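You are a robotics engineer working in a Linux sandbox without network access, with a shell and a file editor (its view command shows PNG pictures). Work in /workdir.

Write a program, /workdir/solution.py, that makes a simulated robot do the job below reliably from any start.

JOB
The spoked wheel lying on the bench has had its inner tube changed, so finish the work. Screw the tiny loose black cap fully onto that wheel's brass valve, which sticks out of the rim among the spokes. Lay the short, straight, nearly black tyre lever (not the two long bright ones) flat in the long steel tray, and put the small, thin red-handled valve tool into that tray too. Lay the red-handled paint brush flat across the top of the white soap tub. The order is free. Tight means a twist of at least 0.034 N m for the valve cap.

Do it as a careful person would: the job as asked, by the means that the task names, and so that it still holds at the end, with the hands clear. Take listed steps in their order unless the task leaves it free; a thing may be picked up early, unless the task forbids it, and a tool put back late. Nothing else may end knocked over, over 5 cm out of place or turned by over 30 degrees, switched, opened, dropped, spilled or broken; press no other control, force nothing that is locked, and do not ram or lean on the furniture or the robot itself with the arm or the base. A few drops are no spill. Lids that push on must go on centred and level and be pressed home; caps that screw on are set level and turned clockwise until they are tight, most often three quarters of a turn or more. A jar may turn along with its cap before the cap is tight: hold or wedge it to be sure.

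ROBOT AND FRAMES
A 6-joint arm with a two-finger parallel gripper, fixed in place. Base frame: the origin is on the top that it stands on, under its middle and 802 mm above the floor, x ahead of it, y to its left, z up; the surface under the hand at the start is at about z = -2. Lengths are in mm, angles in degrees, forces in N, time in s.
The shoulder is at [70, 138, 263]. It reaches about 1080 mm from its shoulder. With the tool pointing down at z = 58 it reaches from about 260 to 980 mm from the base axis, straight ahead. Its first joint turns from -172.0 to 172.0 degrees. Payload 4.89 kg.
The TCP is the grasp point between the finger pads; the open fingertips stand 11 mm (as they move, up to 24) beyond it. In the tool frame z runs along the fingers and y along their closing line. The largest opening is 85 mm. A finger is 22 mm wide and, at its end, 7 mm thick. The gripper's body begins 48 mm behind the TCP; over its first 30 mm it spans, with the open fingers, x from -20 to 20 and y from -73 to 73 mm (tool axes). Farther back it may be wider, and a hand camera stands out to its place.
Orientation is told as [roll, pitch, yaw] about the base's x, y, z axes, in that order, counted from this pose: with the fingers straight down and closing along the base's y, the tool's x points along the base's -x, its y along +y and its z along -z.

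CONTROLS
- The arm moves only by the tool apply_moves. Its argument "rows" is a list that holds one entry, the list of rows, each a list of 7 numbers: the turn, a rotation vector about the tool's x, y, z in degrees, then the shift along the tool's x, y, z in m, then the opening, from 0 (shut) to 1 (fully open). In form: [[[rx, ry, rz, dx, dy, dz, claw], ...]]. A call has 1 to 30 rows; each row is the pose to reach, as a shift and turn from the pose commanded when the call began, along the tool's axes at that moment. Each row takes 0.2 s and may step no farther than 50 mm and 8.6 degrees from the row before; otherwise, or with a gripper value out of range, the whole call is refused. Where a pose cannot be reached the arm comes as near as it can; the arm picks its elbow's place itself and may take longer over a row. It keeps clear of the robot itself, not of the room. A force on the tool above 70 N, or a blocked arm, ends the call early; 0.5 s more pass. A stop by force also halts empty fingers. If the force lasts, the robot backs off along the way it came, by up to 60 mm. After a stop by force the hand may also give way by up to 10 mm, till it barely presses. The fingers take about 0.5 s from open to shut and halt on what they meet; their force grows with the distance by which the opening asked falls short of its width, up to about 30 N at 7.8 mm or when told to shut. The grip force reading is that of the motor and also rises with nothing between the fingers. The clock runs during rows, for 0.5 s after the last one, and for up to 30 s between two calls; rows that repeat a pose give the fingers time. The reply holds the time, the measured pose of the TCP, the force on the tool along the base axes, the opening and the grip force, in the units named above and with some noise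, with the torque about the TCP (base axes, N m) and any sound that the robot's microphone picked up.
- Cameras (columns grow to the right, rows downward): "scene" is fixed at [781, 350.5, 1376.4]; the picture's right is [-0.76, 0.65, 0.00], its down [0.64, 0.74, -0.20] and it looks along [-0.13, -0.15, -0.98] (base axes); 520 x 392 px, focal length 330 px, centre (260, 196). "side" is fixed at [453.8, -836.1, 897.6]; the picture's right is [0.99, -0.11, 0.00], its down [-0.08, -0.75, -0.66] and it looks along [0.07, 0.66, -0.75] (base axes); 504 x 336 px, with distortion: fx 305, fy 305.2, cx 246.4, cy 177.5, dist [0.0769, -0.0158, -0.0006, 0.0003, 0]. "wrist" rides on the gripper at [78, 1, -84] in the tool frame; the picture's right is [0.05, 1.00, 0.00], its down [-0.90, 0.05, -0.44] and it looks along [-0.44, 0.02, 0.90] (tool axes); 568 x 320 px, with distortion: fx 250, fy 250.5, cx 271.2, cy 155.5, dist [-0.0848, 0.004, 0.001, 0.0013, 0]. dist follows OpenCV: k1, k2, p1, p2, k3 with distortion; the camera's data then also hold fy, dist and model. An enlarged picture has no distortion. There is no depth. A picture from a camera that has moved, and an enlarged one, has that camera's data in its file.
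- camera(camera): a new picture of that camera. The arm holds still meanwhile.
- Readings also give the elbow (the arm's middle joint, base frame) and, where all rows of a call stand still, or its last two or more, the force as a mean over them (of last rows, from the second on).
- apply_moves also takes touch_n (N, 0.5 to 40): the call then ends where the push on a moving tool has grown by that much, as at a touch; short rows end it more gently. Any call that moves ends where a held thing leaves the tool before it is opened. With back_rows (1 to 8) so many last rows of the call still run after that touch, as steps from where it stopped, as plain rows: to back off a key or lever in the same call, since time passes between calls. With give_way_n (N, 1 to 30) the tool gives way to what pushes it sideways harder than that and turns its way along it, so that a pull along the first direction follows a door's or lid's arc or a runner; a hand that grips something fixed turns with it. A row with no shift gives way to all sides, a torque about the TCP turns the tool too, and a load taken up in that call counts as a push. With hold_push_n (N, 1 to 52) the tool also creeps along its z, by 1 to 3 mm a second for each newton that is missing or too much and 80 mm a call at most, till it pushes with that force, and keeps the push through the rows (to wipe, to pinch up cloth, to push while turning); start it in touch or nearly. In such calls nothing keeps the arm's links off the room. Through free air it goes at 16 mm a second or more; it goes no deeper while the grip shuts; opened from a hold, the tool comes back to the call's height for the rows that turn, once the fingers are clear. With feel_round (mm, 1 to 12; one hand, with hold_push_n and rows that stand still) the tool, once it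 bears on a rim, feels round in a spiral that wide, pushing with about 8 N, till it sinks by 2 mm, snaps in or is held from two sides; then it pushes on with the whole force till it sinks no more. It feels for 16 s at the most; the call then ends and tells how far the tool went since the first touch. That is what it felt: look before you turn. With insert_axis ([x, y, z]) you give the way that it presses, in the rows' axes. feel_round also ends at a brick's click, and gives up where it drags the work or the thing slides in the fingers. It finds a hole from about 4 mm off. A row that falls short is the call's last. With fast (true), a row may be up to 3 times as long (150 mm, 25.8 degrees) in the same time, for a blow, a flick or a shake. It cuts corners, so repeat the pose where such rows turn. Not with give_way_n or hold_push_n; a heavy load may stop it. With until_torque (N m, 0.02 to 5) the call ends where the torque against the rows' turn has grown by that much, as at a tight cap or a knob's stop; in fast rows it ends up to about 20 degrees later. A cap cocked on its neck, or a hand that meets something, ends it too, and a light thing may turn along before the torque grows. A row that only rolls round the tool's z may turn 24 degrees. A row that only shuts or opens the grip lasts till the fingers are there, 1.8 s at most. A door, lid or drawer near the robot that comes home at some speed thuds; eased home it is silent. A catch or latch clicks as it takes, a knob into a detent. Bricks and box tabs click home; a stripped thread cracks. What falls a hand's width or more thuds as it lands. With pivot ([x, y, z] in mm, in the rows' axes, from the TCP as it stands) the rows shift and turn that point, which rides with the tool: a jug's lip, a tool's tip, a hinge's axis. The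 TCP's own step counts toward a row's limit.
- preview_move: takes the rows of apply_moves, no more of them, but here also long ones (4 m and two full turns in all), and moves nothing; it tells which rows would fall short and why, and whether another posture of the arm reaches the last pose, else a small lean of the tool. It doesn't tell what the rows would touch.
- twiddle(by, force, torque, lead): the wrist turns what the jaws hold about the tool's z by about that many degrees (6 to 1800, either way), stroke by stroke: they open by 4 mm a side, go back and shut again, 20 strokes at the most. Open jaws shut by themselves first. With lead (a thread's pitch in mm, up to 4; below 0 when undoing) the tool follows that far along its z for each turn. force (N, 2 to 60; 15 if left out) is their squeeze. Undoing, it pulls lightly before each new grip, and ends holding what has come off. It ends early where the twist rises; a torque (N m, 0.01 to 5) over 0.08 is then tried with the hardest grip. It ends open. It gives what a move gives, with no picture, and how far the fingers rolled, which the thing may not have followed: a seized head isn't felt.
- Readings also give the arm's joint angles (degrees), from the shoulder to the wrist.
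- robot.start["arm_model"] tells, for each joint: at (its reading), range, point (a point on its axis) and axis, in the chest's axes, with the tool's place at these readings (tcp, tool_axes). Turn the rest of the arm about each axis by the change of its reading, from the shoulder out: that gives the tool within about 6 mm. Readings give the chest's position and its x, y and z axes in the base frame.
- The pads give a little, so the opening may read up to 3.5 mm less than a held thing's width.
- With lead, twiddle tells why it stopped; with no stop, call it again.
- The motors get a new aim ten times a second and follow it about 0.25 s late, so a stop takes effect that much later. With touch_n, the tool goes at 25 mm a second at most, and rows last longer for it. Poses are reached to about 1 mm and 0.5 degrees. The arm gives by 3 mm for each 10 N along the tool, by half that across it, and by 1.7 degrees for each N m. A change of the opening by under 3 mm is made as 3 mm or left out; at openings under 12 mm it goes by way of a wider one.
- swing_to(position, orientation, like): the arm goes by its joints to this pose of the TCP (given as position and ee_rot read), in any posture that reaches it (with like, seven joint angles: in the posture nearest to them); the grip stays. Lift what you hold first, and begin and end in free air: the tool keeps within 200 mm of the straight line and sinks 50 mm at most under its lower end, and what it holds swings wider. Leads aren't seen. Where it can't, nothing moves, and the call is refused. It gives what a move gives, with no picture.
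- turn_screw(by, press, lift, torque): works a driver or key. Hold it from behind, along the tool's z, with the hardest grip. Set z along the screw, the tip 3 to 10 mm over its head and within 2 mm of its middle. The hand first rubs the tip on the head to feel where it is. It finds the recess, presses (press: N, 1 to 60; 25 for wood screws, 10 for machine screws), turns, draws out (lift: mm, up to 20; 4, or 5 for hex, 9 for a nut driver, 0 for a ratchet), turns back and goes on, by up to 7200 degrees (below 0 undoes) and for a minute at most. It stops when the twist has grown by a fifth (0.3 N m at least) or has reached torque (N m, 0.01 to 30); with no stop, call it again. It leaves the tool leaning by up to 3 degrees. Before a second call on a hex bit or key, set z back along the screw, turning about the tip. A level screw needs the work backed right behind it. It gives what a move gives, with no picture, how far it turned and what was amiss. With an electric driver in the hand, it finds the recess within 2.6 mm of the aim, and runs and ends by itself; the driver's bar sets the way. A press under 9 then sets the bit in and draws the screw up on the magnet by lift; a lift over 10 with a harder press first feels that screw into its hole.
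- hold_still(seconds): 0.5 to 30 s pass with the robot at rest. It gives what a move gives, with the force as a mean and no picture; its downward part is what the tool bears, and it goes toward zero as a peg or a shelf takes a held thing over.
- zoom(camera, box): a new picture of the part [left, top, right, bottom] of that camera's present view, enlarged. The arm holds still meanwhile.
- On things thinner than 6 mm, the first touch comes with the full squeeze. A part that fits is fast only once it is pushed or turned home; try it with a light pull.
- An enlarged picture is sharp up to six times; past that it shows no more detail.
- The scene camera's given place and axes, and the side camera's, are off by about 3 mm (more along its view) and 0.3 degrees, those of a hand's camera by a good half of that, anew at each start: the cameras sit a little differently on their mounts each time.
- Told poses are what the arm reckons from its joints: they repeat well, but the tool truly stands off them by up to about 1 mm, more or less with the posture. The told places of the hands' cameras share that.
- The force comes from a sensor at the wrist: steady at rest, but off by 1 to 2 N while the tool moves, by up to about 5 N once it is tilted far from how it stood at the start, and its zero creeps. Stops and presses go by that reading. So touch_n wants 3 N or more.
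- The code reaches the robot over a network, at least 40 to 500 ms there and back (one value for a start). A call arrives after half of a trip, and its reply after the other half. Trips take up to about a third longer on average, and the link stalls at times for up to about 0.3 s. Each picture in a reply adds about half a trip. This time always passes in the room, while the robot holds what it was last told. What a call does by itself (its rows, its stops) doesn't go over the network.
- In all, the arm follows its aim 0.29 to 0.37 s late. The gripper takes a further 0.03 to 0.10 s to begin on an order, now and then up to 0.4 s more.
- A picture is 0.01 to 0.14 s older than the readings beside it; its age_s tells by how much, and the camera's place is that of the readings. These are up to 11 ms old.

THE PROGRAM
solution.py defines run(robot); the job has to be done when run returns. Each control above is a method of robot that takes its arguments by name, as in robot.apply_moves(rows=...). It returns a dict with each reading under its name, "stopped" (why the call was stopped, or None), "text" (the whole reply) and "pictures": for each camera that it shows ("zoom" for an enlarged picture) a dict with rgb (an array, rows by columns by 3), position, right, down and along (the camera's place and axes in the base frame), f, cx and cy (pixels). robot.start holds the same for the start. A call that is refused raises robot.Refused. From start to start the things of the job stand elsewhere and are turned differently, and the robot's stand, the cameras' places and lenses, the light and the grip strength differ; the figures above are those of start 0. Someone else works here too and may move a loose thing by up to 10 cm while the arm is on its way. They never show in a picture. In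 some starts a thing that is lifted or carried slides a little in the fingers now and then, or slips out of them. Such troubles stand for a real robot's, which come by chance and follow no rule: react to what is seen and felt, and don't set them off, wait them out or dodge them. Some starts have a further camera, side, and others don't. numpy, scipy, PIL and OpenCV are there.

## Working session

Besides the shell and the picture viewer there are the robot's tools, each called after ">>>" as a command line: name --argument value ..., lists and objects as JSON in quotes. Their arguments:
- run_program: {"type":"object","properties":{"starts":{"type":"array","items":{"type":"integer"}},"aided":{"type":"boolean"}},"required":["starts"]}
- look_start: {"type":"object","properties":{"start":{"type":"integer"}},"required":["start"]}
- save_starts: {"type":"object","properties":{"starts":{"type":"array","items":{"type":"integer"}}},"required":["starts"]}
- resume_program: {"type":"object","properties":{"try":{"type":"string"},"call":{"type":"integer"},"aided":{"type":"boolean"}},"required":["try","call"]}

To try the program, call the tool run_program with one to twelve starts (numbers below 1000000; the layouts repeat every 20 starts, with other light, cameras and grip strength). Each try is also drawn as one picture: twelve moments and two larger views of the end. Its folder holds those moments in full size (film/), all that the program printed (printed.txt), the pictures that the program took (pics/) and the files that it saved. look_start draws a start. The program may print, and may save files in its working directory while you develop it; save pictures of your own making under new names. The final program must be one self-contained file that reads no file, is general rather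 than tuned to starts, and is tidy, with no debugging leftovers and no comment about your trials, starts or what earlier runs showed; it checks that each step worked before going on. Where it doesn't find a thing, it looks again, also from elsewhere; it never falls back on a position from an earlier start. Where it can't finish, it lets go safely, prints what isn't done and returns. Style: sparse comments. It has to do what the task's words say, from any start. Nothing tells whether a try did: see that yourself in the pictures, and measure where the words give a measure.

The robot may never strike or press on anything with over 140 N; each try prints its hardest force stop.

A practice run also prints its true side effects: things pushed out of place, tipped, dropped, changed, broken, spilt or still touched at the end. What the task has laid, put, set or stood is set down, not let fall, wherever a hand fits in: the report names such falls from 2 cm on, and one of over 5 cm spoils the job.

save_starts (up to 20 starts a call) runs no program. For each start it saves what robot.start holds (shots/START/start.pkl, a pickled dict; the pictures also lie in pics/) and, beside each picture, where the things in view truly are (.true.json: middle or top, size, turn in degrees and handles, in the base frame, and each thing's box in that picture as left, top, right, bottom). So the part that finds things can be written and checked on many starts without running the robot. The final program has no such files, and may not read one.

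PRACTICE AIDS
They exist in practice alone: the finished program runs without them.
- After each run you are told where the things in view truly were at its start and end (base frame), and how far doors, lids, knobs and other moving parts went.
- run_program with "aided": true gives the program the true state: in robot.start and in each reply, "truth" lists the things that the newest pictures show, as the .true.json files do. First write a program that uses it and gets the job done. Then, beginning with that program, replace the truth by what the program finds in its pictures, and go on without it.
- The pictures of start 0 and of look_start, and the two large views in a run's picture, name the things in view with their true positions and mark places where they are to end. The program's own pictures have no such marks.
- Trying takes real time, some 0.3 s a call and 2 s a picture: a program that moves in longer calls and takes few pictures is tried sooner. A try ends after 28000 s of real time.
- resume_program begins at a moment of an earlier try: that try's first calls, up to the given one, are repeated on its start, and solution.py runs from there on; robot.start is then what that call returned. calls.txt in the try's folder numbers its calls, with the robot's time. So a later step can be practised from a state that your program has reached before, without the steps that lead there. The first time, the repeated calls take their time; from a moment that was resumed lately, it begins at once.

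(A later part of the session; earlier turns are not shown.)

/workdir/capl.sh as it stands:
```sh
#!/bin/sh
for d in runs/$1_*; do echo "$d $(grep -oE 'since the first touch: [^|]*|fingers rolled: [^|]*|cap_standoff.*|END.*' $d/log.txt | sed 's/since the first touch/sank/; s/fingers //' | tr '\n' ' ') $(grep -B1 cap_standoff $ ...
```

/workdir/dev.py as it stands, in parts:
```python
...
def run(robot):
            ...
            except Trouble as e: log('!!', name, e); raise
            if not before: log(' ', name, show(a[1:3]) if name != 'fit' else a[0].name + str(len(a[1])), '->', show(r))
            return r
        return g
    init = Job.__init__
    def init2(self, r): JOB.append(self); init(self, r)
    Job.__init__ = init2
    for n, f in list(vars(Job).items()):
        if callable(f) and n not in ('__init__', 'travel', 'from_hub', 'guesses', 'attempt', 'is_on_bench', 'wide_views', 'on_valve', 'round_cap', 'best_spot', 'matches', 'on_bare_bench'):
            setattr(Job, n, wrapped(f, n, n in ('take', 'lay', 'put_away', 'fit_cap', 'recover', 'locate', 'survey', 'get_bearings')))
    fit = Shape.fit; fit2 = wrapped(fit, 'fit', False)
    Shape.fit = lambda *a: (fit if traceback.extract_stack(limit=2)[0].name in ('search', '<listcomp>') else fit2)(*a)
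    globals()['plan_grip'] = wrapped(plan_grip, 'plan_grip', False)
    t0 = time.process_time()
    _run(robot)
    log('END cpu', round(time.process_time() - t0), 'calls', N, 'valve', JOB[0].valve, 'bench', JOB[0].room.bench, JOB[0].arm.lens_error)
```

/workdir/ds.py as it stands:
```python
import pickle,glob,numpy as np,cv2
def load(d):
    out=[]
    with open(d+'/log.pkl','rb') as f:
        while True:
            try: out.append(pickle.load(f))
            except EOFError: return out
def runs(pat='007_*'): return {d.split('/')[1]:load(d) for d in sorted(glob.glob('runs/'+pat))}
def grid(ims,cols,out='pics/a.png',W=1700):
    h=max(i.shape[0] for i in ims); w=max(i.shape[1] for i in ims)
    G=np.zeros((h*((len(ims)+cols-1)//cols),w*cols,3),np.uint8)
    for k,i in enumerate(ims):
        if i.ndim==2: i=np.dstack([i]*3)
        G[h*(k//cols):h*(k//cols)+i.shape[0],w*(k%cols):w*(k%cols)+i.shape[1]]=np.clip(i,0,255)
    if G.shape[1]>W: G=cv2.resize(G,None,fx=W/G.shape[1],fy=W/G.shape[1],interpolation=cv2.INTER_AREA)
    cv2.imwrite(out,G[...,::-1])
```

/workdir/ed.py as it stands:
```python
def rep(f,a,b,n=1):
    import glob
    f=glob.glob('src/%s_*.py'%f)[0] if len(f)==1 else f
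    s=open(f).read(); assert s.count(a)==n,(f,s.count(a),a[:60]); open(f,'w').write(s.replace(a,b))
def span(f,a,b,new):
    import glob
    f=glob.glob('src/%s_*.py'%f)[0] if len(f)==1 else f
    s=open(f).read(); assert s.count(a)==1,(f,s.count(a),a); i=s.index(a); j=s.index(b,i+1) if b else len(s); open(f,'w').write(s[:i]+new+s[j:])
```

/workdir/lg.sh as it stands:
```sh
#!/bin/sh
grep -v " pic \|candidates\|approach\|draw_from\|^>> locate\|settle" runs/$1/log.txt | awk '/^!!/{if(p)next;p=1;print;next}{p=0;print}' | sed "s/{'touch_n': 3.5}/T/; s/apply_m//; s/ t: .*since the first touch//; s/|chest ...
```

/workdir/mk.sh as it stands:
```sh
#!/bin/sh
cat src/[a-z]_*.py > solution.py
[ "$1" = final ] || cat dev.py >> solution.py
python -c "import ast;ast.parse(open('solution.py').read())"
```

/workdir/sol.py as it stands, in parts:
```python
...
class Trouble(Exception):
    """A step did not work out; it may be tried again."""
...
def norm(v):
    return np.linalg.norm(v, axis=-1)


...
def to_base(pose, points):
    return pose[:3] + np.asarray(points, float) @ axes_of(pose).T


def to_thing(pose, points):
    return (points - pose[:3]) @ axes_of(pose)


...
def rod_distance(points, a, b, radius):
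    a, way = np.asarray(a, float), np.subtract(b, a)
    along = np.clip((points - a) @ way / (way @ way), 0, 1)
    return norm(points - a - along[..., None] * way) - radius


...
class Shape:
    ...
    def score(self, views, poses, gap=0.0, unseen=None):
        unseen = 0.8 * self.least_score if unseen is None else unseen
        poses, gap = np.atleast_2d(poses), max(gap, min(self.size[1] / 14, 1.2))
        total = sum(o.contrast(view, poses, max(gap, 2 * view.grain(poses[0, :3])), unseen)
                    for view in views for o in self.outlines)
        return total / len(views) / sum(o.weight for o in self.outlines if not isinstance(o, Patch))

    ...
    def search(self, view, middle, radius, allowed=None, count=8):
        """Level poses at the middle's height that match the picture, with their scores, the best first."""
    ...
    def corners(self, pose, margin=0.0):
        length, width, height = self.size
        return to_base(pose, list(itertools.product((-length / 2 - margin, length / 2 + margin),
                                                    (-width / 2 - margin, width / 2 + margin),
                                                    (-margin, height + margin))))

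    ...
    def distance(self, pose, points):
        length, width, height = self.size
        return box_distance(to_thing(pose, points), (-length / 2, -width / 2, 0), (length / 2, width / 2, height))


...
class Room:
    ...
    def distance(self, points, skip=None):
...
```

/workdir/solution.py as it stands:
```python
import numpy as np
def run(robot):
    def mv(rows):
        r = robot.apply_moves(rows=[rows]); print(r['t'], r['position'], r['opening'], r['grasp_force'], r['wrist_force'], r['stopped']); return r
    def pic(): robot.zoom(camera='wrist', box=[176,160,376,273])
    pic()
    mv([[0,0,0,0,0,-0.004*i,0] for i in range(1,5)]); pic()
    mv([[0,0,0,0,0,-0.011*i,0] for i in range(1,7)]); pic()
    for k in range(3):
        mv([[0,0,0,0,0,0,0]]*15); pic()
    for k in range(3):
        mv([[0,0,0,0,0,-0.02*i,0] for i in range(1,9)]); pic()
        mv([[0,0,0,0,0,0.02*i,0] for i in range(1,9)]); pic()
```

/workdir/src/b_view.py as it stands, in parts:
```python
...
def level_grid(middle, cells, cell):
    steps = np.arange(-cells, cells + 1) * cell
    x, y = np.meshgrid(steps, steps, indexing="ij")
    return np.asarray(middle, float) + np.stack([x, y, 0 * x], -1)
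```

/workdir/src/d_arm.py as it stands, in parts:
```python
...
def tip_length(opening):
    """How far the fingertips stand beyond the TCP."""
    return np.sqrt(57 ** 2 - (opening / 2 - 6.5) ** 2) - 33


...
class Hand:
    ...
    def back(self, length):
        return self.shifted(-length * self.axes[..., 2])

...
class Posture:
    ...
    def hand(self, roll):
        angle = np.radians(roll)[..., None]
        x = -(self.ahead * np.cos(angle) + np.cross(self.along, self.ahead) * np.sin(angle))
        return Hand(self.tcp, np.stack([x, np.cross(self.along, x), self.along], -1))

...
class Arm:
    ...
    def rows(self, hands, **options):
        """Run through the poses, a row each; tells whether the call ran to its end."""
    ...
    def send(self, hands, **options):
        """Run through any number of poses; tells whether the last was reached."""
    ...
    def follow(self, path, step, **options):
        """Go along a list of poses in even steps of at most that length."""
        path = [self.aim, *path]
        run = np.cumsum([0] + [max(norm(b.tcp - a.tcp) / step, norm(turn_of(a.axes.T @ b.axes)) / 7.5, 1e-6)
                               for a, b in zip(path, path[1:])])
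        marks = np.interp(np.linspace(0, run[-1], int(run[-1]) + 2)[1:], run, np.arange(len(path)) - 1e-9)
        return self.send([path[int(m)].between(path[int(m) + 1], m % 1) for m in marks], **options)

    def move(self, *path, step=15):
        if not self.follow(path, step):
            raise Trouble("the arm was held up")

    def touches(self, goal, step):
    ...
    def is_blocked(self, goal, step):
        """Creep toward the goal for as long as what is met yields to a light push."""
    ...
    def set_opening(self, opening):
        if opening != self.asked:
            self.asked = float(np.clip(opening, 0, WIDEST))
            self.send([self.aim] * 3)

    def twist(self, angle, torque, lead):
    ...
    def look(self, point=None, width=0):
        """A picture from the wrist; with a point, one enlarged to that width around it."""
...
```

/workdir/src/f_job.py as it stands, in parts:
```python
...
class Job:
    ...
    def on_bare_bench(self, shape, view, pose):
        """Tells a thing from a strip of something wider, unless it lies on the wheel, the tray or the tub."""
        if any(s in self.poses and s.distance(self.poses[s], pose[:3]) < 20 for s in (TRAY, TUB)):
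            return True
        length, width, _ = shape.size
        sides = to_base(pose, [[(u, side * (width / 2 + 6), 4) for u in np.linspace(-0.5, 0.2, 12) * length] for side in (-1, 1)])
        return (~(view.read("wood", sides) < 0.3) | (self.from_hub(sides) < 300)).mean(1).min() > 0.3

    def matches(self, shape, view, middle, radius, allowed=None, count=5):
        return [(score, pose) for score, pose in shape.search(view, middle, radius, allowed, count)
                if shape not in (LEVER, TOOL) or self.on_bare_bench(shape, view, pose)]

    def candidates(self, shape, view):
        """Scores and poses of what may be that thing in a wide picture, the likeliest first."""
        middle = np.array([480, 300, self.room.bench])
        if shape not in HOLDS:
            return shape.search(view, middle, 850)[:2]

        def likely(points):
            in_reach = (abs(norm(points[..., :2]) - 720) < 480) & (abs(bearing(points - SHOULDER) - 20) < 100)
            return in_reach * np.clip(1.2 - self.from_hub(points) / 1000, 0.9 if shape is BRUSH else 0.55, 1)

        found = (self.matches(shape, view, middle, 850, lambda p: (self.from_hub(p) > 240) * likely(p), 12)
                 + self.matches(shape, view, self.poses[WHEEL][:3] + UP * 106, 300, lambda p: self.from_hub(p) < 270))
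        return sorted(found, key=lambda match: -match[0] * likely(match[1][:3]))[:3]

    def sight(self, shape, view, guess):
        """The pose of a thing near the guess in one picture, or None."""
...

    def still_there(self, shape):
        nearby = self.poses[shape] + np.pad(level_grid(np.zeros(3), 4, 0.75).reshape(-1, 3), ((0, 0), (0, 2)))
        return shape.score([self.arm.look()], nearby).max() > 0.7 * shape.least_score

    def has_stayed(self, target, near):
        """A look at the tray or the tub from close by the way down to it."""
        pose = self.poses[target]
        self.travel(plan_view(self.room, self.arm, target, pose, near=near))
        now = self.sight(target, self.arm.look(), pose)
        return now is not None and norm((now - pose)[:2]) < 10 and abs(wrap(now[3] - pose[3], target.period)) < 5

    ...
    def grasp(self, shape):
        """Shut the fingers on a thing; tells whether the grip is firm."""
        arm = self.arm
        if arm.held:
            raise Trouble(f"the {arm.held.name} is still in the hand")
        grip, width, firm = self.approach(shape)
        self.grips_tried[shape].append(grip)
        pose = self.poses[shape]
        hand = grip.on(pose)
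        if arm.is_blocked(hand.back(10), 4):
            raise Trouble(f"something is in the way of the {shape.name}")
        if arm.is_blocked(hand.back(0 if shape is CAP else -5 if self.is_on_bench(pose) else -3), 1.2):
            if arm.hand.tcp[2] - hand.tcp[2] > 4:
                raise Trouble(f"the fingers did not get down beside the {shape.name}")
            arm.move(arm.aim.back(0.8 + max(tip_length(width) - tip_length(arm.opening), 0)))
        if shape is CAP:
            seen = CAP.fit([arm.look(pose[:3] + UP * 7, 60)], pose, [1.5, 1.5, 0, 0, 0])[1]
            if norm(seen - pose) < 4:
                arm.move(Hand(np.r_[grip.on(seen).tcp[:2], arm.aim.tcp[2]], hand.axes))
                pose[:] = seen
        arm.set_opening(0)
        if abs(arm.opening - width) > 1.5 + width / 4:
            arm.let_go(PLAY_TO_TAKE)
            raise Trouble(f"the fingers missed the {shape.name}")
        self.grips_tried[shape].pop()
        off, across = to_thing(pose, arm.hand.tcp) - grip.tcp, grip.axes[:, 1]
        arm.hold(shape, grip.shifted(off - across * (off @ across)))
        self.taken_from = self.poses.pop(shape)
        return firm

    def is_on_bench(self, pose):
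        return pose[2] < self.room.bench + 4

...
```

>>> resume_program --try "012_start80" --call 115

```text
start 80: the program ran to its end; ended at 327 s after 23 calls; force stops 0; side effects: valve tool is still touched; picture: runs/013_start80/film.png
truly, at the start (base frame, mm): worn tyre lever middle [594.0, -49.0, 111.0], turned 44.0 degrees; steel tray top [1118.0, 190.0, 2.0], turned 40.0 degrees; rear wheel middle [449.0, -188.0, 71.0], turned 44.0 degrees; red valve tool middle [773.0, -107.0, 4.0], turned 130.0 degrees; long steel tray middle [1118.0, 190.0, 23.0], turned 40.0 degrees; soap brush middle [743.0, 258.0, 6.0], turned -132.0 degrees; tyre soap tub middle [319.0, 247.0, 15.0], turned 129.0 degrees; eleventh length of the rear tyre bead middle [489.0, -417.0, 94.0], turned to -0.0 degrees (shut 0.0, open 85.0); twelfth length of the rear tyre bead middle [574.0, -384.0, 94.0], turned to -0.0 degrees (shut 0.0, open 85.0); tenth length of the rear tyre bead middle [399.0, -415.0, 94.0], turned to -0.0 degrees (shut 0.0, open 85.0); sprocket nut middle [448.0, -227.0, 123.0], turned 44.0 degrees; thirteenth length of the rear tyre bead middle [639.0, -321.0, 94.0], turned to -0.0 degrees (shut 0.0, open 85.0); sprocket nut middle [488.0, -188.0, 123.0], turned 44.0 degrees; rear sprocket middle [449.0, -188.0, 116.0], turned 44.0 degrees; sprocket nut middle [410.0, -187.0, 123.0], turned 44.0 degrees; ninth length of the rear tyre bead middle [316.0, -378.0, 94.0], turned to -0.0 degrees (shut 0.0, open 85.0)
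truly, at the end (base frame, mm): worn tyre lever middle [1059.0, 173.0, 12.0], turned 41.0 degrees; steel tray top [1116.0, 191.0, 2.0], turned 40.0 degrees; rear wheel middle [449.0, -188.0, 71.0], turned 44.0 degrees; red valve tool middle [776.0, -112.0, 15.0], turned 130.0 degrees; long steel tray middle [1116.0, 191.0, 23.0], turned 40.0 degrees; soap brush middle [743.0, 258.0, 6.0], turned -132.0 degrees; tyre soap tub middle [319.0, 247.0, 15.0], turned 129.0 degrees; fifteenth length of the rear tyre bead middle [678.0, -147.0, 94.0], turned to -0.0 degrees (shut 0.0, open 85.0); sixteenth length of the rear tyre bead middle [645.0, -63.0, 94.0], turned to -0.0 degrees (shut 0.0, open 85.0); fourteenth length of the rear tyre bead middle [676.0, -238.0, 94.0], turned to -0.0 degrees (shut 0.0, open 85.0); first length of the rear tyre bead middle [583.0, 3.0, 94.0], turned to -0.0 degrees (shut 0.0, open 85.0); thirteenth length of the rear tyre bead middle [639.0, -321.0, 94.0], turned to -0.0 degrees (shut 0.0, open 85.0); wooden bearer middle [536.0, -105.0, 13.0], turned 44.0 degrees; valve spring middle [1019.0, 90.0, 20.0], turned 6.0 degrees; left bench drawer middle [568.0, -298.0, -117.0], slid to 0.0 (shut 0.0, open 330.0); bent brake lever middle [1060.0, 108.0, 13.0], turned 53.0 degrees
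truly, parts that move: eleventh length of the rear tyre bead turns from 0 (shut) to 85 (open) degrees: -0 at the start, -0 to -0 on the way, -0 at the end; twelfth length of the rear tyre bead turns from 0 (shut) to 85 (open) degrees: -0 at the start, -0 to -0 on the way, -0 at the end; tenth length of the rear tyre bead turns from 0 (shut) to 85 (open) degrees: -0 at the start, -0 to -0 on the way, -0 at the end; thirteenth length of the rear tyre bead turns from 0 (shut) to 85 (open) degrees: -0 at the start, -0 to -0 on the way, -0 at the end; ninth length of the rear tyre bead turns from 0 (shut) to 85 (open) degrees: -0 at the start, -0 to -0 on the way, -0 at the end; eighth length of the rear tyre bead turns from 0 (shut) to 85 (open) degrees: -0 at the start, -0 to -0 on the way, -0 at the end; seventh length of the rear tyre bead turns from 0 (shut) to 85 (open) degrees: -0 at the start, -0 to -0 on the way, -0 at the end; sixth length of the rear tyre bead turns from 0 (shut) to 85 (open) degrees: -0 at the start, -0 to -0 on the way, -0 at the end
298.2 [789.5, -128.2, 38.6] 14.1 58.4 [-0.8, -0.1, -3.2] None
300.3 [809.8, -153.3, 95.2] 14.1 58.6 [0.2, 0.1, -3.1] None
304.2 [809.9, -153.1, 95.3] 14.1 58.8 [0.1, -0.4, -3.4] None
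308.1 [809.9, -153.2, 95.3] 14.1 58.4 [0.4, -0.4, -3.2] None
312.0 [809.9, -153.2, 95.3] 14.1 59.0 [0.0, -0.2, -3.1] None
314.0 [837.7, -187.1, 173.5] 14.1 58.7 [0.1, -0.3, -2.4] None
316.6 [787.8, -125.9, 34.9] 11.8 58.9 [0.1, -0.4, -2.0] None
319.4 [837.7, -187.0, 173.9] 11.8 59.1 [-0.6, 0.0, -2.0] None
321.9 [787.4, -125.9, 34.4] 11.8 58.5 [-0.8, -0.7, -2.0] None
324.4 [838.1, -186.7, 174.1] 11.8 58.2 [0.0, -0.5, -2.4] None
327.0 [787.6, -126.1, 34.7] 11.8 58.8 [-0.4, 0.4, -2.3] None
```

```bash
cd /workdir && python -c "
from ds import *
fs=sorted(glob.glob('runs/013_start80/pics/*zoom.png'))[-12:]
grid([cv2.imread(f)[...,::-1] for f in fs],4)"
```

```text
(no output)
```

View /workdir/pics/a.png

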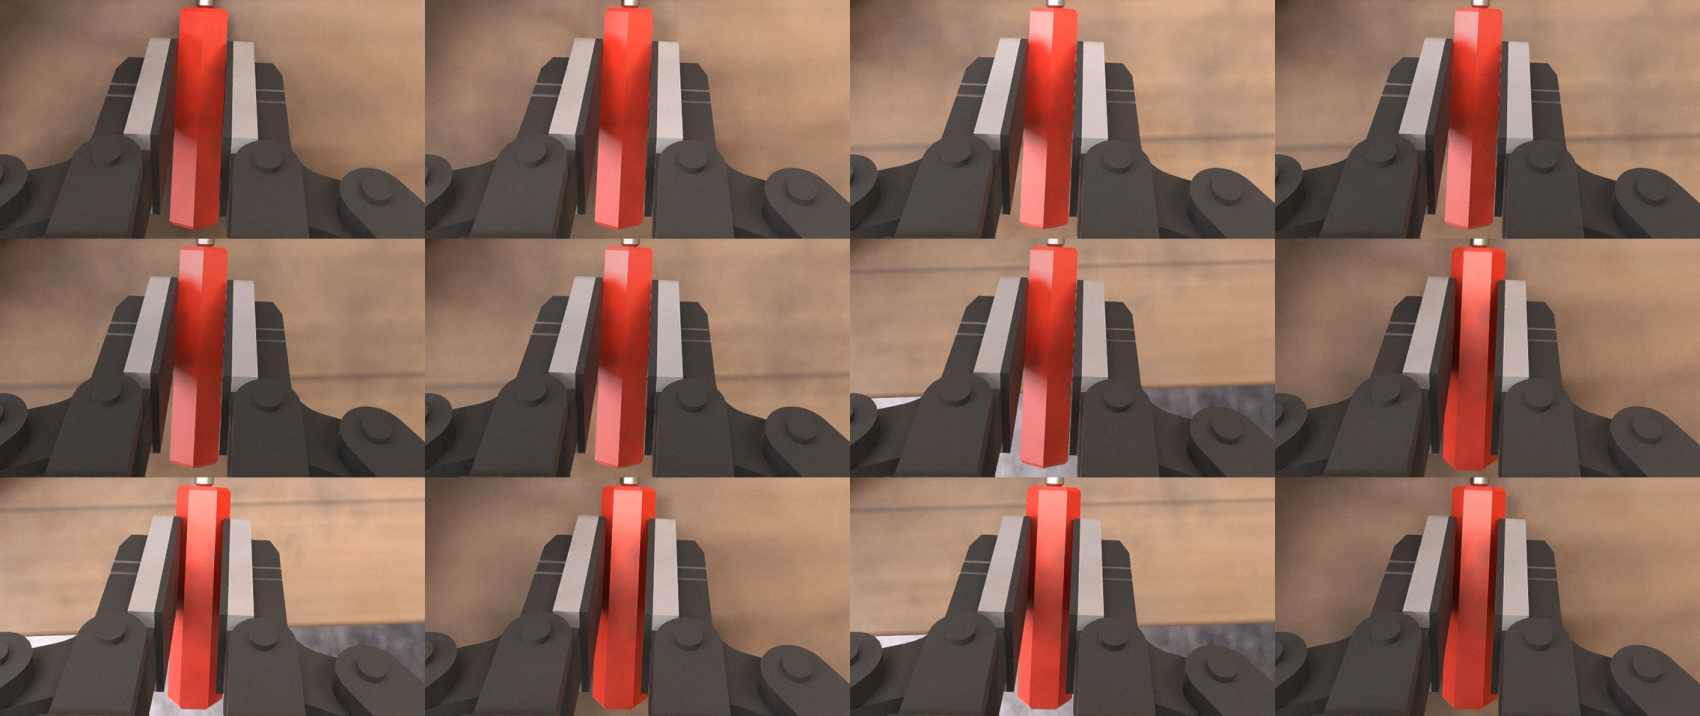

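```bash
cd /workdir && python -c "
from t0 import *
L=load('runs/012_start75')
ims=[l['pic']['rgb'] for l in L if l['n'] in (101,128,130,134,138,140)]
grid(ims,3)"
```

```text
(no output)
```

View /workdir/pics/a.png

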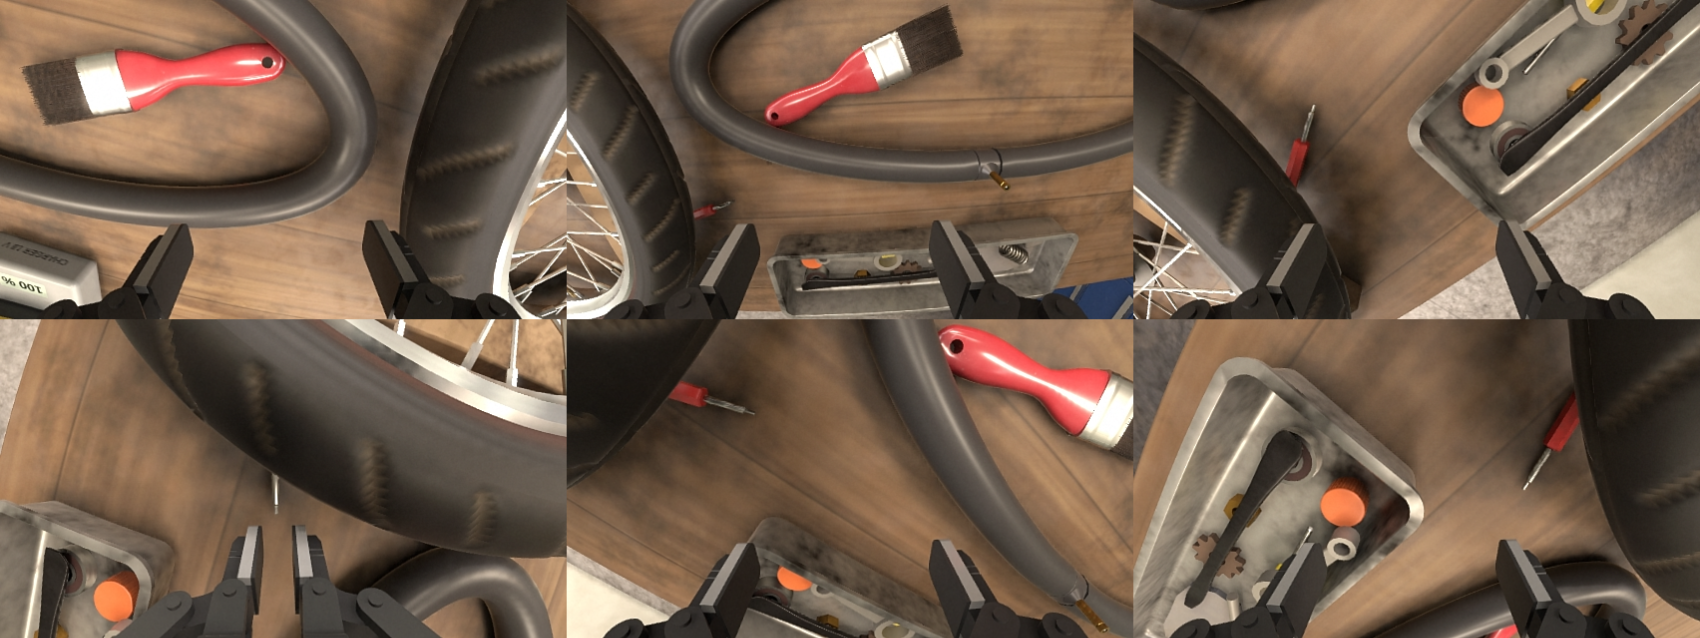

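```bash
cd /workdir && cat > e1.py <<'EOF'
from ed import *
rep('d','''        if not self.follow(path, step):
            raise Trouble("the arm was held up")
''','''        if not self.follow(path, step) and not (norm(self.hand.tcp - path[-1].tcp) < 8 and self.follow(path[-1:], 2)):
            raise Trouble("the arm was held up")
''')
rep('d','''            self.send([self.aim] * 3)
''','''            self.rows([self.aim] * 3)
''')
rep('f','''        if arm.is_blocked(hand.back(0 if shape is CAP else -5 if self.is_on_bench(pose) else -3), 1.2):
            if arm.hand.tcp[2] - hand.tcp[2] > 4:
                raise Trouble(f"the fingers did not get down beside the {shape.name}")
            arm.move(arm.aim.back(0.8 + max(tip_length(width) - tip_length(arm.opening), 0)))
''','''        growth = max(tip_length(width) - tip_length(arm.opening), 0)
        beyond = 0 if shape is CAP else 6 + growth if self.is_on_bench(pose) else 3
        if arm.is_blocked(hand.back(-beyond), 1.2):
            if arm.hand.tcp[2] - hand.tcp[2] > 4:
                raise Trouble(f"the fingers did not get down beside the {shape.name}")
            arm.move(arm.aim.back(0.5 + growth))
''')
span('f','    def still_there(','    def has_stayed','''    def still_there(self, shape):
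        """A last look from close by, as far as nothing stands in the line of sight."""
        view, pose = self.arm.look(), self.poses[shape]
        if self.room.distance(np.linspace(view.eye, shape.corners(pose)[1::2], 30), shape).min() < 0:
            return True
        nearby = pose + np.pad(level_grid(np.zeros(3), 4, 0.75).reshape(-1, 3), ((0, 0), (0, 2)))
        return shape.score([view], nearby).max() > 0.7 * shape.least_score

''')
span('f','    def matches(','    def candidates','''    def on_brush_handle(self, view, point):
        if BRUSH not in self.poses:
            return False
        eye, point = to_thing(self.poses[BRUSH], np.array([view.eye, point]))
        return rod_distance(eye + (point - eye) * (eye[2] - 8) / (eye[2] - point[2]), (-105, 0, 8), (5, 0, 8), 13) < 0

    def matches(self, shape, view, middle, radius, allowed=None, count=5):
        return [(score, pose) for score, pose in shape.search(view, middle, radius, allowed, count)
                if (shape not in (LEVER, TOOL) or self.on_bare_bench(shape, view, pose))
                and not (shape is TOOL and self.on_brush_handle(view, to_base(pose, (-18, 0, 6))))]

''')
rep('dev.py',"'on_bare_bench'","'on_bare_bench', 'on_brush_handle'")
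EOF
python e1.py && ./mk.sh && echo ok
```

```text
ok
```

>>> run_program --starts '[95,65,66,70]'

```text
start 95: the program ran to its end; ended at 468 s after 186 calls; force stops 0; side effects: none; picture: runs/014_start95/film.png
truly, at the start (base frame, mm): worn tyre lever middle [607.0, -53.0, 106.0], turned 43.0 degrees; steel tray top [1000.0, 49.0, -5.0], turned -137.0 degrees; rear wheel middle [460.0, -188.0, 66.0], turned 43.0 degrees; long steel tray middle [1000.0, 49.0, 16.0], turned -137.0 degrees; soap brush middle [752.0, 194.0, 0.0], turned 64.0 degrees; tyre soap tub middle [242.0, 341.0, 9.0], turned 171.0 degrees; sprocket nut middle [421.0, -186.0, 119.0], turned 43.0 degrees; sprocket nut middle [461.0, -149.0, 119.0], turned 43.0 degrees; rear sprocket middle [460.0, -188.0, 112.0], turned 43.0 degrees; sprocket nut middle [458.0, -227.0, 119.0], turned 43.0 degrees; sprocket nut middle [499.0, -190.0, 119.0], turned 43.0 degrees; fifth length of the rear tyre bead middle [272.0, -50.0, 90.0], turned to -0.0 degrees (shut 0.0, open 85.0); fourth length of the rear tyre bead middle [339.0, 11.0, 90.0], turned to -0.0 degrees (shut 0.0, open 85.0); sixth length of the rear tyre bead middle [234.0, -133.0, 90.0], turned to -0.0 degrees (shut 0.0, open 85.0); third length of the rear tyre bead middle [424.0, 42.0, 90.0], turned to -0.0 degrees (shut 0.0, open 85.0); seventh length of the rear tyre bead middle [230.0, -223.0, 90.0], turned to -0.0 degrees (shut 0.0, open 85.0)
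truly, at the end (base frame, mm): worn tyre lever middle [977.0, -12.0, 10.0], turned 40.0 degrees; steel tray top [1000.0, 49.0, -5.0], turned -137.0 degrees; rear wheel middle [460.0, -188.0, 66.0], turned 43.0 degrees; red valve tool middle [967.0, 29.0, 1.0], turned -145.0 degrees; long steel tray middle [1000.0, 49.0, 16.0], turned -137.0 degrees; soap brush middle [242.0, 346.0, 34.0], turned -99.0 degrees; tyre soap tub middle [242.0, 341.0, 9.0], turned 171.0 degrees; impact socket middle [392.0, 473.0, 194.0], turned to -0.0 degrees (shut 0.0, open 360.0); impact wrench direction switch middle [376.0, 368.0, 159.0], slid to 0.0 (shut 0.0, open 8.0); cordless impact wrench middle [374.0, 375.0, 135.0], turned 79.0 degrees; battery pack middle [372.0, 365.0, 18.0], turned 79.0 degrees
truly, parts that move: fifth length of the rear tyre bead turns from 0 (shut) to 85 (open) degrees: -0 at the start, -0 to -0 on the way, -0 at the end; fourth length of the rear tyre bead turns from 0 (shut) to 85 (open) degrees: -0 at the start, -0 to -0 on the way, -0 at the end; sixth length of the rear tyre bead turns from 0 (shut) to 85 (open) degrees: -0 at the start, -0 to -0 on the way, -0 at the end; third length of the rear tyre bead turns from 0 (shut) to 85 (open) degrees: -0 at the start, -0 to -0 on the way, -0 at the end; seventh length of the rear tyre bead turns from 0 (shut) to 85 (open) degrees: -0 at the start, -0 to -0 on the way, -0 at the end; eighth length of the rear tyre bead turns from 0 (shut) to 85 (open) degrees: -0 at the start, -0 to -0 on the way, -0 at the end; ninth length of the rear tyre bead turns from 0 (shut) to 85 (open) degrees: -0 at the start, -0 to -0 on the way, -0 at the end; tenth length of the rear tyre bead turns from 0 (shut) to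 85 (open) degrees: -0 at the start, -0 to -0 on the way, -0 at the end
All done.

start 65: the program ran to its end; ended at 476 s after 189 calls; force stops 0; side effects: none; picture: runs/014_start65/film.png
truly, at the start (base frame, mm): worn tyre lever middle [631.0, -46.0, 108.0], turned 42.0 degrees; steel tray top [1041.0, 94.0, -3.0], turned 31.0 degrees; rear wheel middle [483.0, -181.0, 68.0], turned 42.0 degrees; red valve tool middle [855.0, -108.0, -1.0], turned 129.0 degrees; long steel tray middle [1041.0, 94.0, 18.0], turned 31.0 degrees; soap brush middle [889.0, 338.0, 2.0], turned 42.0 degrees; tyre soap tub middle [493.0, 247.0, 11.0], turned 58.0 degrees; first length of the rear tyre bead middle [621.0, 6.0, 91.0], turned to -0.0 degrees (shut 0.0, open 85.0); second length of the rear tyre bead middle [539.0, 45.0, 91.0], turned to -0.0 degrees (shut 0.0, open 85.0); sixteenth length of the rear tyre bead middle [682.0, -61.0, 91.0], turned to -0.0 degrees (shut 0.0, open 85.0); third length of the rear tyre bead middle [448.0, 49.0, 91.0], turned to -0.0 degrees (shut 0.0, open 85.0); fifteenth length of the rear tyre bead middle [713.0, -146.0, 91.0], turned to -0.0 degrees (shut 0.0, open 85.0); sprocket nut middle [485.0, -142.0, 121.0], turned 42.0 degrees; sprocket nut middle [522.0, -183.0, 121.0], turned 42.0 degrees; rear sprocket middle [483.0, -181.0, 113.0], turned 42.0 degrees; valve cap middle [762.0, -8.0, 1.0], turned 46.0 degrees
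truly, at the end (base frame, mm): worn tyre lever middle [977.0, 82.0, 8.0], turned 31.0 degrees; steel tray top [1041.0, 94.0, -3.0], turned 31.0 degrees; rear wheel middle [483.0, -181.0, 68.0], turned 42.0 degrees; red valve tool middle [958.0, 41.0, 9.0], turned -158.0 degrees; long steel tray middle [1041.0, 94.0, 18.0], turned 31.0 degrees; soap brush middle [487.0, 251.0, 36.0], turned -32.0 degrees; tyre soap tub middle [493.0, 247.0, 11.0], turned 58.0 degrees; cordless impact wrench middle [521.0, 410.0, 137.0], turned 50.0 degrees; impact wrench trigger middle [537.0, 428.0, 149.0], slid to -0.0 (shut 0.0, open 7.0); third length of the rear tyre bead middle [448.0, 49.0, 91.0], turned to -0.0 degrees (shut 0.0, open 85.0); impact socket middle [586.0, 487.0, 196.0], turned to -0.0 degrees (shut 0.0, open 360.0); second length of the rear tyre bead middle [539.0, 45.0, 91.0], turned to -0.0 degrees (shut 0.0, open 85.0); fourth length of the rear tyre bead middle [363.0, 18.0, 91.0], turned to -0.0 degrees (shut 0.0, open 85.0); first length of the rear tyre bead middle [621.0, 6.0, 91.0], turned to -0.0 degrees (shut 0.0, open 85.0); battery pack middle [515.0, 402.0, 20.0], turned 50.0 degrees; fifth length of the rear tyre bead middle [296.0, -43.0, 91.0], turned to -0.0 degrees (shut 0.0, open 85.0)
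truly, parts that move: first length of the rear tyre bead turns from 0 (shut) to 85 (open) degrees: -0 at the start, -0 to -0 on the way, -0 at the end; second length of the rear tyre bead turns from 0 (shut) to 85 (open) degrees: -0 at the start, -0 to -0 on the way, -0 at the end; sixteenth length of the rear tyre bead turns from 0 (shut) to 85 (open) degrees: -0 at the start, -0 to -0 on the way, -0 at the end; third length of the rear tyre bead turns from 0 (shut) to 85 (open) degrees: -0 at the start, -0 to -0 on the way, -0 at the end; fifteenth length of the rear tyre bead turns from 0 (shut) to 85 (open) degrees: -0 at the start, -0 to -0 on the way, -0 at the end; eighth length of the rear tyre bead turns from 0 (shut) to 85 (open) degrees: -0 at the start, -0 to -0 on the way, -0 at the end; ninth length of the rear tyre bead turns from 0 (shut) to 85 (open) degrees: -0 at the start, -0 to -0 on the way, -0 at the end; seventh length of the rear tyre bead turns from 0 (shut) to 85 (open) degrees: -0 at the start, -0 to -0 on the way, -0 at the end
All done.

start 66: the program ran to its end; ended at 531 s after 213 calls; force stops 0; side effects: none; picture: runs/014_start66/film.png
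truly, at the start (base frame, mm): worn tyre lever middle [599.0, 21.0, 104.0], turned 46.0 degrees; steel tray top [1025.0, 271.0, -5.0], turned 47.0 degrees; rear wheel middle [459.0, -123.0, 64.0], turned 46.0 degrees; red valve tool middle [807.0, -168.0, -3.0], turned -17.0 degrees; long steel tray middle [1025.0, 271.0, 16.0], turned 47.0 degrees; soap brush middle [737.0, 325.0, 0.0], turned -100.0 degrees; tyre soap tub middle [524.0, 389.0, 9.0], turned 132.0 degrees; cordless impact wrench middle [437.0, 489.0, 135.0], turned 35.0 degrees; impact socket middle [519.0, 547.0, 194.0], turned to -0.0 degrees (shut 0.0, open 360.0); battery pack middle [429.0, 483.0, 18.0], turned 35.0 degrees; third length of the rear tyre bead middle [411.0, 104.0, 88.0], turned to -0.0 degrees (shut 0.0, open 85.0); battery pack middle [575.0, 600.0, 64.0], turned 46.0 degrees; fourth length of the rear tyre bead middle [327.0, 68.0, 88.0], turned to -0.0 degrees (shut 0.0, open 85.0); second length of the rear tyre bead middle [501.0, 106.0, 88.0], turned to -0.0 degrees (shut 0.0, open 85.0)
truly, at the end (base frame, mm): worn tyre lever middle [961.0, 237.0, 6.0], turned 47.0 degrees; steel tray top [1025.0, 271.0, -5.0], turned 47.0 degrees; rear wheel middle [460.0, -123.0, 64.0], turned 46.0 degrees; red valve tool middle [972.0, 207.0, 7.0], turned -132.0 degrees; long steel tray middle [1025.0, 271.0, 16.0], turned 47.0 degrees; soap brush middle [529.0, 392.0, 34.0], turned -138.0 degrees; tyre soap tub middle [524.0, 389.0, 9.0], turned 132.0 degrees; impact wrench direction switch middle [434.0, 482.0, 159.0], slid to 0.0 (shut 0.0, open 8.0); cordless impact wrench middle [437.0, 489.0, 135.0], turned 35.0 degrees; impact socket middle [519.0, 547.0, 194.0],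 turned to -0.0 degrees (shut 0.0, open 360.0); third length of the rear tyre bead middle [410.0, 104.0, 88.0], turned to -0.0 degrees (shut 0.0, open 85.0); second length of the rear tyre bead middle [501.0, 106.0, 88.0], turned to -0.0 degrees (shut 0.0, open 85.0); fourth length of the rear tyre bead middle [327.0, 68.0, 88.0], turned to -0.0 degrees (shut 0.0, open 85.0); battery pack middle [429.0, 483.0, 18.0], turned 35.0 degrees; first length of the rear tyre bead middle [586.0, 72.0, 88.0], turned to -0.0 degrees (shut 0.0, open 85.0)
truly, parts that move: impact socket turns from 0 (shut) to 360 (open) degrees: -0 at the start, -0 to -0 on the way, -0 at the end; third length of the rear tyre bead turns from 0 (shut) to 85 (open) degrees: -0 at the start, -0 to -0 on the way, -0 at the end; fourth length of the rear tyre bead turns from 0 (shut) to 85 (open) degrees: -0 at the start, -0 to -0 on the way, -0 at the end; second length of the rear tyre bead turns from 0 (shut) to 85 (open) degrees: -0 at the start, -0 to -0 on the way, -0 at the end; ninth length of the rear tyre bead turns from 0 (shut) to 85 (open) degrees: -0 at the start, -0 to -0 on the way, -0 at the end; tenth length of the rear tyre bead turns from 0 (shut) to 85 (open) degrees: -0 at the start, -0 to -0 on the way, -0 at the end; eighth length of the rear tyre bead turns from 0 (shut) to 85 (open) degrees: -0 at the start, -0 to -0 on the way, -0 at the end; eleventh length of the rear tyre bead turns from 0 (shut) to 85 (open) degrees: -0 at the start, -0 to -0 on the way, -0 at the end
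Trouble: the tyre lever does not lie as it should.
Trouble: the fingers did not get down beside the tyre lever.
All done.

start 70: the program ran to its end; ended at 462 s after 184 calls; force stops 0; side effects: none; picture: runs/014_start70/film.png
truly, at the start (base frame, mm): worn tyre lever middle [464.0, 200.0, 113.0], turned 86.0 degrees; steel tray top [728.0, 687.0, 3.0], turned 82.0 degrees; rear wheel middle [450.0, 0.0, 73.0], turned 86.0 degrees; red valve tool middle [723.0, 277.0, 5.0], turned -73.0 degrees; long steel tray middle [728.0, 687.0, 24.0], turned 82.0 degrees; soap brush middle [361.0, 557.0, 8.0], turned 95.0 degrees; tyre soap tub middle [175.0, 384.0, 17.0], turned -25.0 degrees; sprocket nut middle [425.0, 29.0, 125.0], turned 86.0 degrees; sprocket nut middle [480.0, 26.0, 125.0], turned 86.0 degrees; rear sprocket middle [450.0, 0.0, 118.0], turned 86.0 degrees; sprocket nut middle [421.0, -26.0, 125.0], turned 86.0 degrees; sprocket nut middle [476.0, -29.0, 125.0], turned 86.0 degrees; first length of the rear tyre bead middle [421.0, 231.0, 96.0], turned to -0.0 degrees (shut 0.0, open 85.0); sixteenth length of the rear tyre bead middle [511.0, 224.0, 96.0], turned to -0.0 degrees (shut 0.0, open 85.0); second length of the rear tyre bead middle [335.0, 202.0, 96.0], turned to -0.0 degrees (shut 0.0, open 85.0); fifteenth length of the rear tyre bead middle [592.0, 184.0, 96.0], turned to -0.0 degrees (shut 0.0, open 85.0)
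truly, at the end (base frame, mm): worn tyre lever middle [696.0, 633.0, 14.0], turned 83.0 degrees; steel tray top [728.0, 687.0, 3.0], turned 82.0 degrees; rear wheel middle [450.0, 0.0, 73.0], turned 86.0 degrees; red valve tool middle [741.0, 724.0, 9.0], turned 77.0 degrees; long steel tray middle [728.0, 687.0, 24.0], turned 82.0 degrees; soap brush middle [175.0, 379.0, 42.0], turned 65.0 degrees; tyre soap tub middle [175.0, 384.0, 17.0], turned -25.0 degrees; cordless impact wrench middle [-17.0, 383.0, 143.0], turned 144.0 degrees; impact socket middle [-99.0, 443.0, 202.0], turned to -0.0 degrees (shut 0.0, open 360.0); battery pack middle [72.0, 627.0, 72.0], turned 86.0 degrees; battery charger middle [97.0, 626.0, 22.0], turned 86.0 degrees; battery pack middle [-9.0, 377.0, 26.0], turned 144.0 degrees; second length of the rear tyre bead middle [335.0, 202.0, 96.0], turned to -0.0 degrees (shut 0.0, open 85.0); battery charger plug middle [-41.0, 705.0, 109.0], turned 86.0 degrees; third length of the rear tyre bead middle [266.0, 142.0, 96.0], turned to -0.0 degrees (shut 0.0, open 85.0); first length of the rear tyre bead middle [421.0, 231.0, 96.0], turned to -0.0 degrees (shut 0.0, open 85.0)
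truly, parts that move: first length of the rear tyre bead turns from 0 (shut) to 85 (open) degrees: -0 at the start, -0 to -0 on the way, -0 at the end; sixteenth length of the rear tyre bead turns from 0 (shut) to 85 (open) degrees: -0 at the start, -0 to -0 on the way, -0 at the end; second length of the rear tyre bead turns from 0 (shut) to 85 (open) degrees: -0 at the start, -0 to -0 on the way, -0 at the end; fifteenth length of the rear tyre bead turns from 0 (shut) to 85 (open) degrees: -0 at the start, -0 to -0 on the way, -0 at the end; eighth length of the rear tyre bead turns from 0 (shut) to 85 (open) degrees: -0 at the start, -0 to -0 on the way, -0 at the end; seventh length of the rear tyre bead turns from 0 (shut) to 85 (open) degrees: -0 at the start, -0 to -0 on the way, -0 at the end; ninth length of the rear tyre bead turns from 0 (shut) to 85 (open) degrees: -0 at the start, -0 to -0 on the way, -0 at the end; sixth length of the rear tyre bead turns from 0 (shut) to 85 (open) degrees: -0 at the start, -0 to -0 on the way, -0 at the end
All done.
```

```bash
cd /workdir && ./capl.sh 014; ./lg.sh 014_start66 | awk '/>> lay \(tyre/{p=1} p' | head -62; python -c "
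from t0 import *
L=load('runs/014_start66')
ims=[l['pic']['rgb'] for l in L if 'examine' in l['stack'] and 55<l['n']<100][:9]
grid(ims,3)"
```

```text
runs/014_start65 sank: [0.2, 0.0, 0.1] rolled: 655.0 rolled: 0.0 cap_standoff () -> -0.42 END cpu 18 calls [189, 67] valve [ 609.8 -297.8  105.1] bench -6.600000000000001 [ 1.5 -0.3 -0.5  0.   0.1 -0. ]  (0.97, [ 610.  -298.3   98.8    0.     0. ]) 
runs/014_start66 sank: [-0.9, 0.9, -4.6] rolled: 650.0 rolled: 0.0 cap_standoff () -> -0.70 END cpu 18 calls [213, 62] valve [ 591.7 -231.4  101.5] bench -9.1 [ 2.   1.6  0.7  0.   0.1 -0. ]  (0.93, [ 592.1 -231.6   95.     0.     0. ]) 
runs/014_start70 sank: [-1.6, 0.5, -4.6] rolled: 661.0 rolled: 1.0 cap_standoff () -> -0.70 END cpu 17 calls [184, 64] valve [622.1   2.5 109.9] bench -1.1000000000000014 [ 0.9  0.4  1.1 -0.   0.  -0. ]  (0.95, [622.7   2.6 103.4   0.    0. ]) 
runs/014_start95 sank: [-1.0, 1.7, -4.6] rolled: 622.0 rolled: 1.0 cap_standoff () -> -0.42 END cpu 14 calls [186, 52] valve [ 586.5 -304.3  102.7] bench -9.3 [-1.2  1.5 -0.6 -0.1 -0.  -0. ]  (0.94, [ 586.5 -304.2   96.5    0.     0. ]) 
>> lay (tyre lever, tray)
 #52 22 [878.3, 287.9, 189.5] [-15.1, 1.3, 110.1] F [0.1, -0.5, -2.1] o 14.5 
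 sight (tray, .) -> [1024. 269.3 -9.1 47.2 0. ]
 has_stayed (tray, H[962.7 239.2 105.7] z[ 18 19 -97]) -> True
 #54 10 [962.9, 239.1, 105.2] [0.2, -14.9, 47.3] F [-0.1, -0.5, -1.8] o 14.5 
 #55 14 T [963.0, 239.2, 37.7] [0.1, -14.9, 46.9] F [-0.3, 0.0, -1.4] o 14.5 
 #56 22 T [963.1, 239.0, 26.4] [0.1, -14.9, 46.9] F [0.0, -0.2, -1.1] o 14.5 STOP row 13: touch 
 #57 13 T [962.9, 238.9, 26.4] [0.1, -14.9, 46.9] F [-0.4, -0.7, -1.2] o 14.5 STOP row 4: touch 
 lower (H[962.7 239.2 25.7] z[ 18 19 -97]) -> 0.74
 #58 3 [962.9, 239.0, 26.3] [0.2, -14.9, 46.9] F [-0.1, -0.8, 0.6] o 22.5 
 #59 6 [962.9, 239.1, 46.2] [0.2, -14.9, 46.9] F [0.1, -0.3, 0.0] o 22.5 
 #60 5 [962.4, 238.8, 106.3] [0.1, -14.9, 46.9] F [-0.1, -0.7, 0.1] o 22.5 
 #61 3 [962.4, 238.8, 106.3] [0.2, -14.9, 46.9] F [-0.2, -0.6, 0.2] o 85.2 
 release ([964.4 240.9 0.9 47.1 0. ]) -> None
 #62 12 [903.4, 211.6, 149.0] [0.0, 0.2, 130.4] F [0.0, 0.2, -0.4] o 85.2 
 sight (tyre lever, .) -> [941.4 260.1 25.9 47.3 0. ]
 #64 9 [893.9, 352.0, 254.2] [-12.5, 8.3, 138.7] F [0.5, 0.1, 0.0] o 85.2 
 sight (tyre lever, .) -> [1064.6 397.6 -9.1 47.2 0. ]
 fit tyre lever2 -> (0.47, [1060.1 394.7 4.1 46.7 -5.5])
 examine (tyre lever, [964.4 240.9 0.9 47.1 0. ]) -> True
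 lies_right (tyre lever, tray) -> False
!! put_away the tyre lever does not lie as it should
>> recover ()
>> put_away (tyre lever, tray)
 #66 9 [895.8, 214.7, 273.3] [-27.8, 12.0, 127.4] F [0.5, 0.2, -0.4] o 85.2 
 sight (tray, .) -> [1025. 270.4 -9.1 47.1 0. ]
 #68 23 [934.9, 293.9, 185.7] [12.3, -8.4, -40.9] F [0.3, 0.1, -0.9] o 85.2 
 sight (tray, .) -> [1023.5 269.6 -9.1 47.1 0. ]
 fit tray2 -> (0.75, [1025.5 269.7 -11.3 47.2 0. ])
 fit tray2 -> (0.75, [1025.5 269.7 -11.4 47.2 0. ])
 fit tray2 -> (0.70, [1024.1 270. -9.1 47. 0. ])
 examine (tray, [1024.1 270.1 -9.1 47.1 0. ]) -> True
>> take (tyre lever)
 #70 7 [915.4, 389.1, 170.9] [14.8, -2.4, -59.3] F [0.5, 0.4, -0.1] o 85.2 
 sight (tyre lever, .) -> [985.8 251.4 -9.1 47.1 0. ]
 #72 10 [940.0, 147.3, 132.3] [13.9, -6.3, -50.3] F [-0.8, 0.3, -0.6] o 85.2 
 sight (tyre lever, .) -> [972.8 248.1 -9.1 46.7 0. ]
 fit tyre lever2 -> (0.45, [972.9 248.4 -8.4 46.6 -0.5])
 fit tyre lever2 -> (0.45, [972.8 248.3 -8.4 46.6 -0.5])
 fit tyre lever2 -> (0.42, [973. 247.9 -9.1 46.8 0. ])
 examine (tyre lever, [1060.1 394.7 4.1 46.7 -5.5]) -> True
 plan_grip (tyre lever, ()) -> None
 plan_grip (tyre lever, ()) -> (H[15.5 -2.5 29.5] z[ 50 11 -86], 13)
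 #74 13 [956.5, 209.9, 114.7] [7.9, -29.7, 42.8] F [-0.7, -0.5, 0.8] o 85.2 
 #75 3 [956.6, 209.3, 115.0] [7.9, -29.9, 42.8] F [-0.7, -0.7, 0.9] o 25.2 
 #76 4 [971.0, 233.4, 68.0] [7.9, -29.8, 42.9] F [-0.5, -0.2, 2.3] o 25.2 
 still_there (tyre lever) -> True
 #78 12 T [982.9, 253.2, 28.8] [7.9, -29.9, 42.9] F [-1.0, -0.6, 1.5] o 25.2 
 #79 14 T [984.0, 253.8, 28.0] [7.9, -29.9, 42.9] F [-0.7, -0.4, 1.8] o 25.2 STOP row 5: touch 
 #80 13 T [984.0, 253.7, 28.0] [7.8, -29.9, 42.9] F [-1.0, -0.1, 1.3] o 25.2 STOP row 4: touch 
!! grasp the fingers did not get down beside the tyre lever
>> recover ()
 #81 9 [964.9, 223.4, 87.2] [7.9, -29.9, 42.9] F [-0.5, -0.3, 1.0] o 25.2 
>> put_away (tyre lever, tray)
 #82 13 [973.2, 253.6, 215.0] [12.6, -7.5, -43.6] F [0.1, 0.5, 0.1] o 25.2 
 sight (tray, .) -> [1023.7 269.4 -9.1 47.3 0. ]
 #84 24 [972.4, 256.2, 214.7] [-13.5, 6.6, 131.4] F [0.5, 0.7, -0.6] o 25.2 
 sight (tray, .) -> [1025. 270.5 -9.1 47. 0. ]
 fit tray2 -> (0.84, [1025.4 270. -11.7 47.2 0. ])
 fit tray2 -> (0.84, [1025.4 270. -11.7 47.2 0. ])
 fit tray2 -> (0.77, [1024.6 270.2 -9.1 47.2 0. ])
 examine (tray, [1024.1 270. -9.1 47. 0. ]) -> True
```

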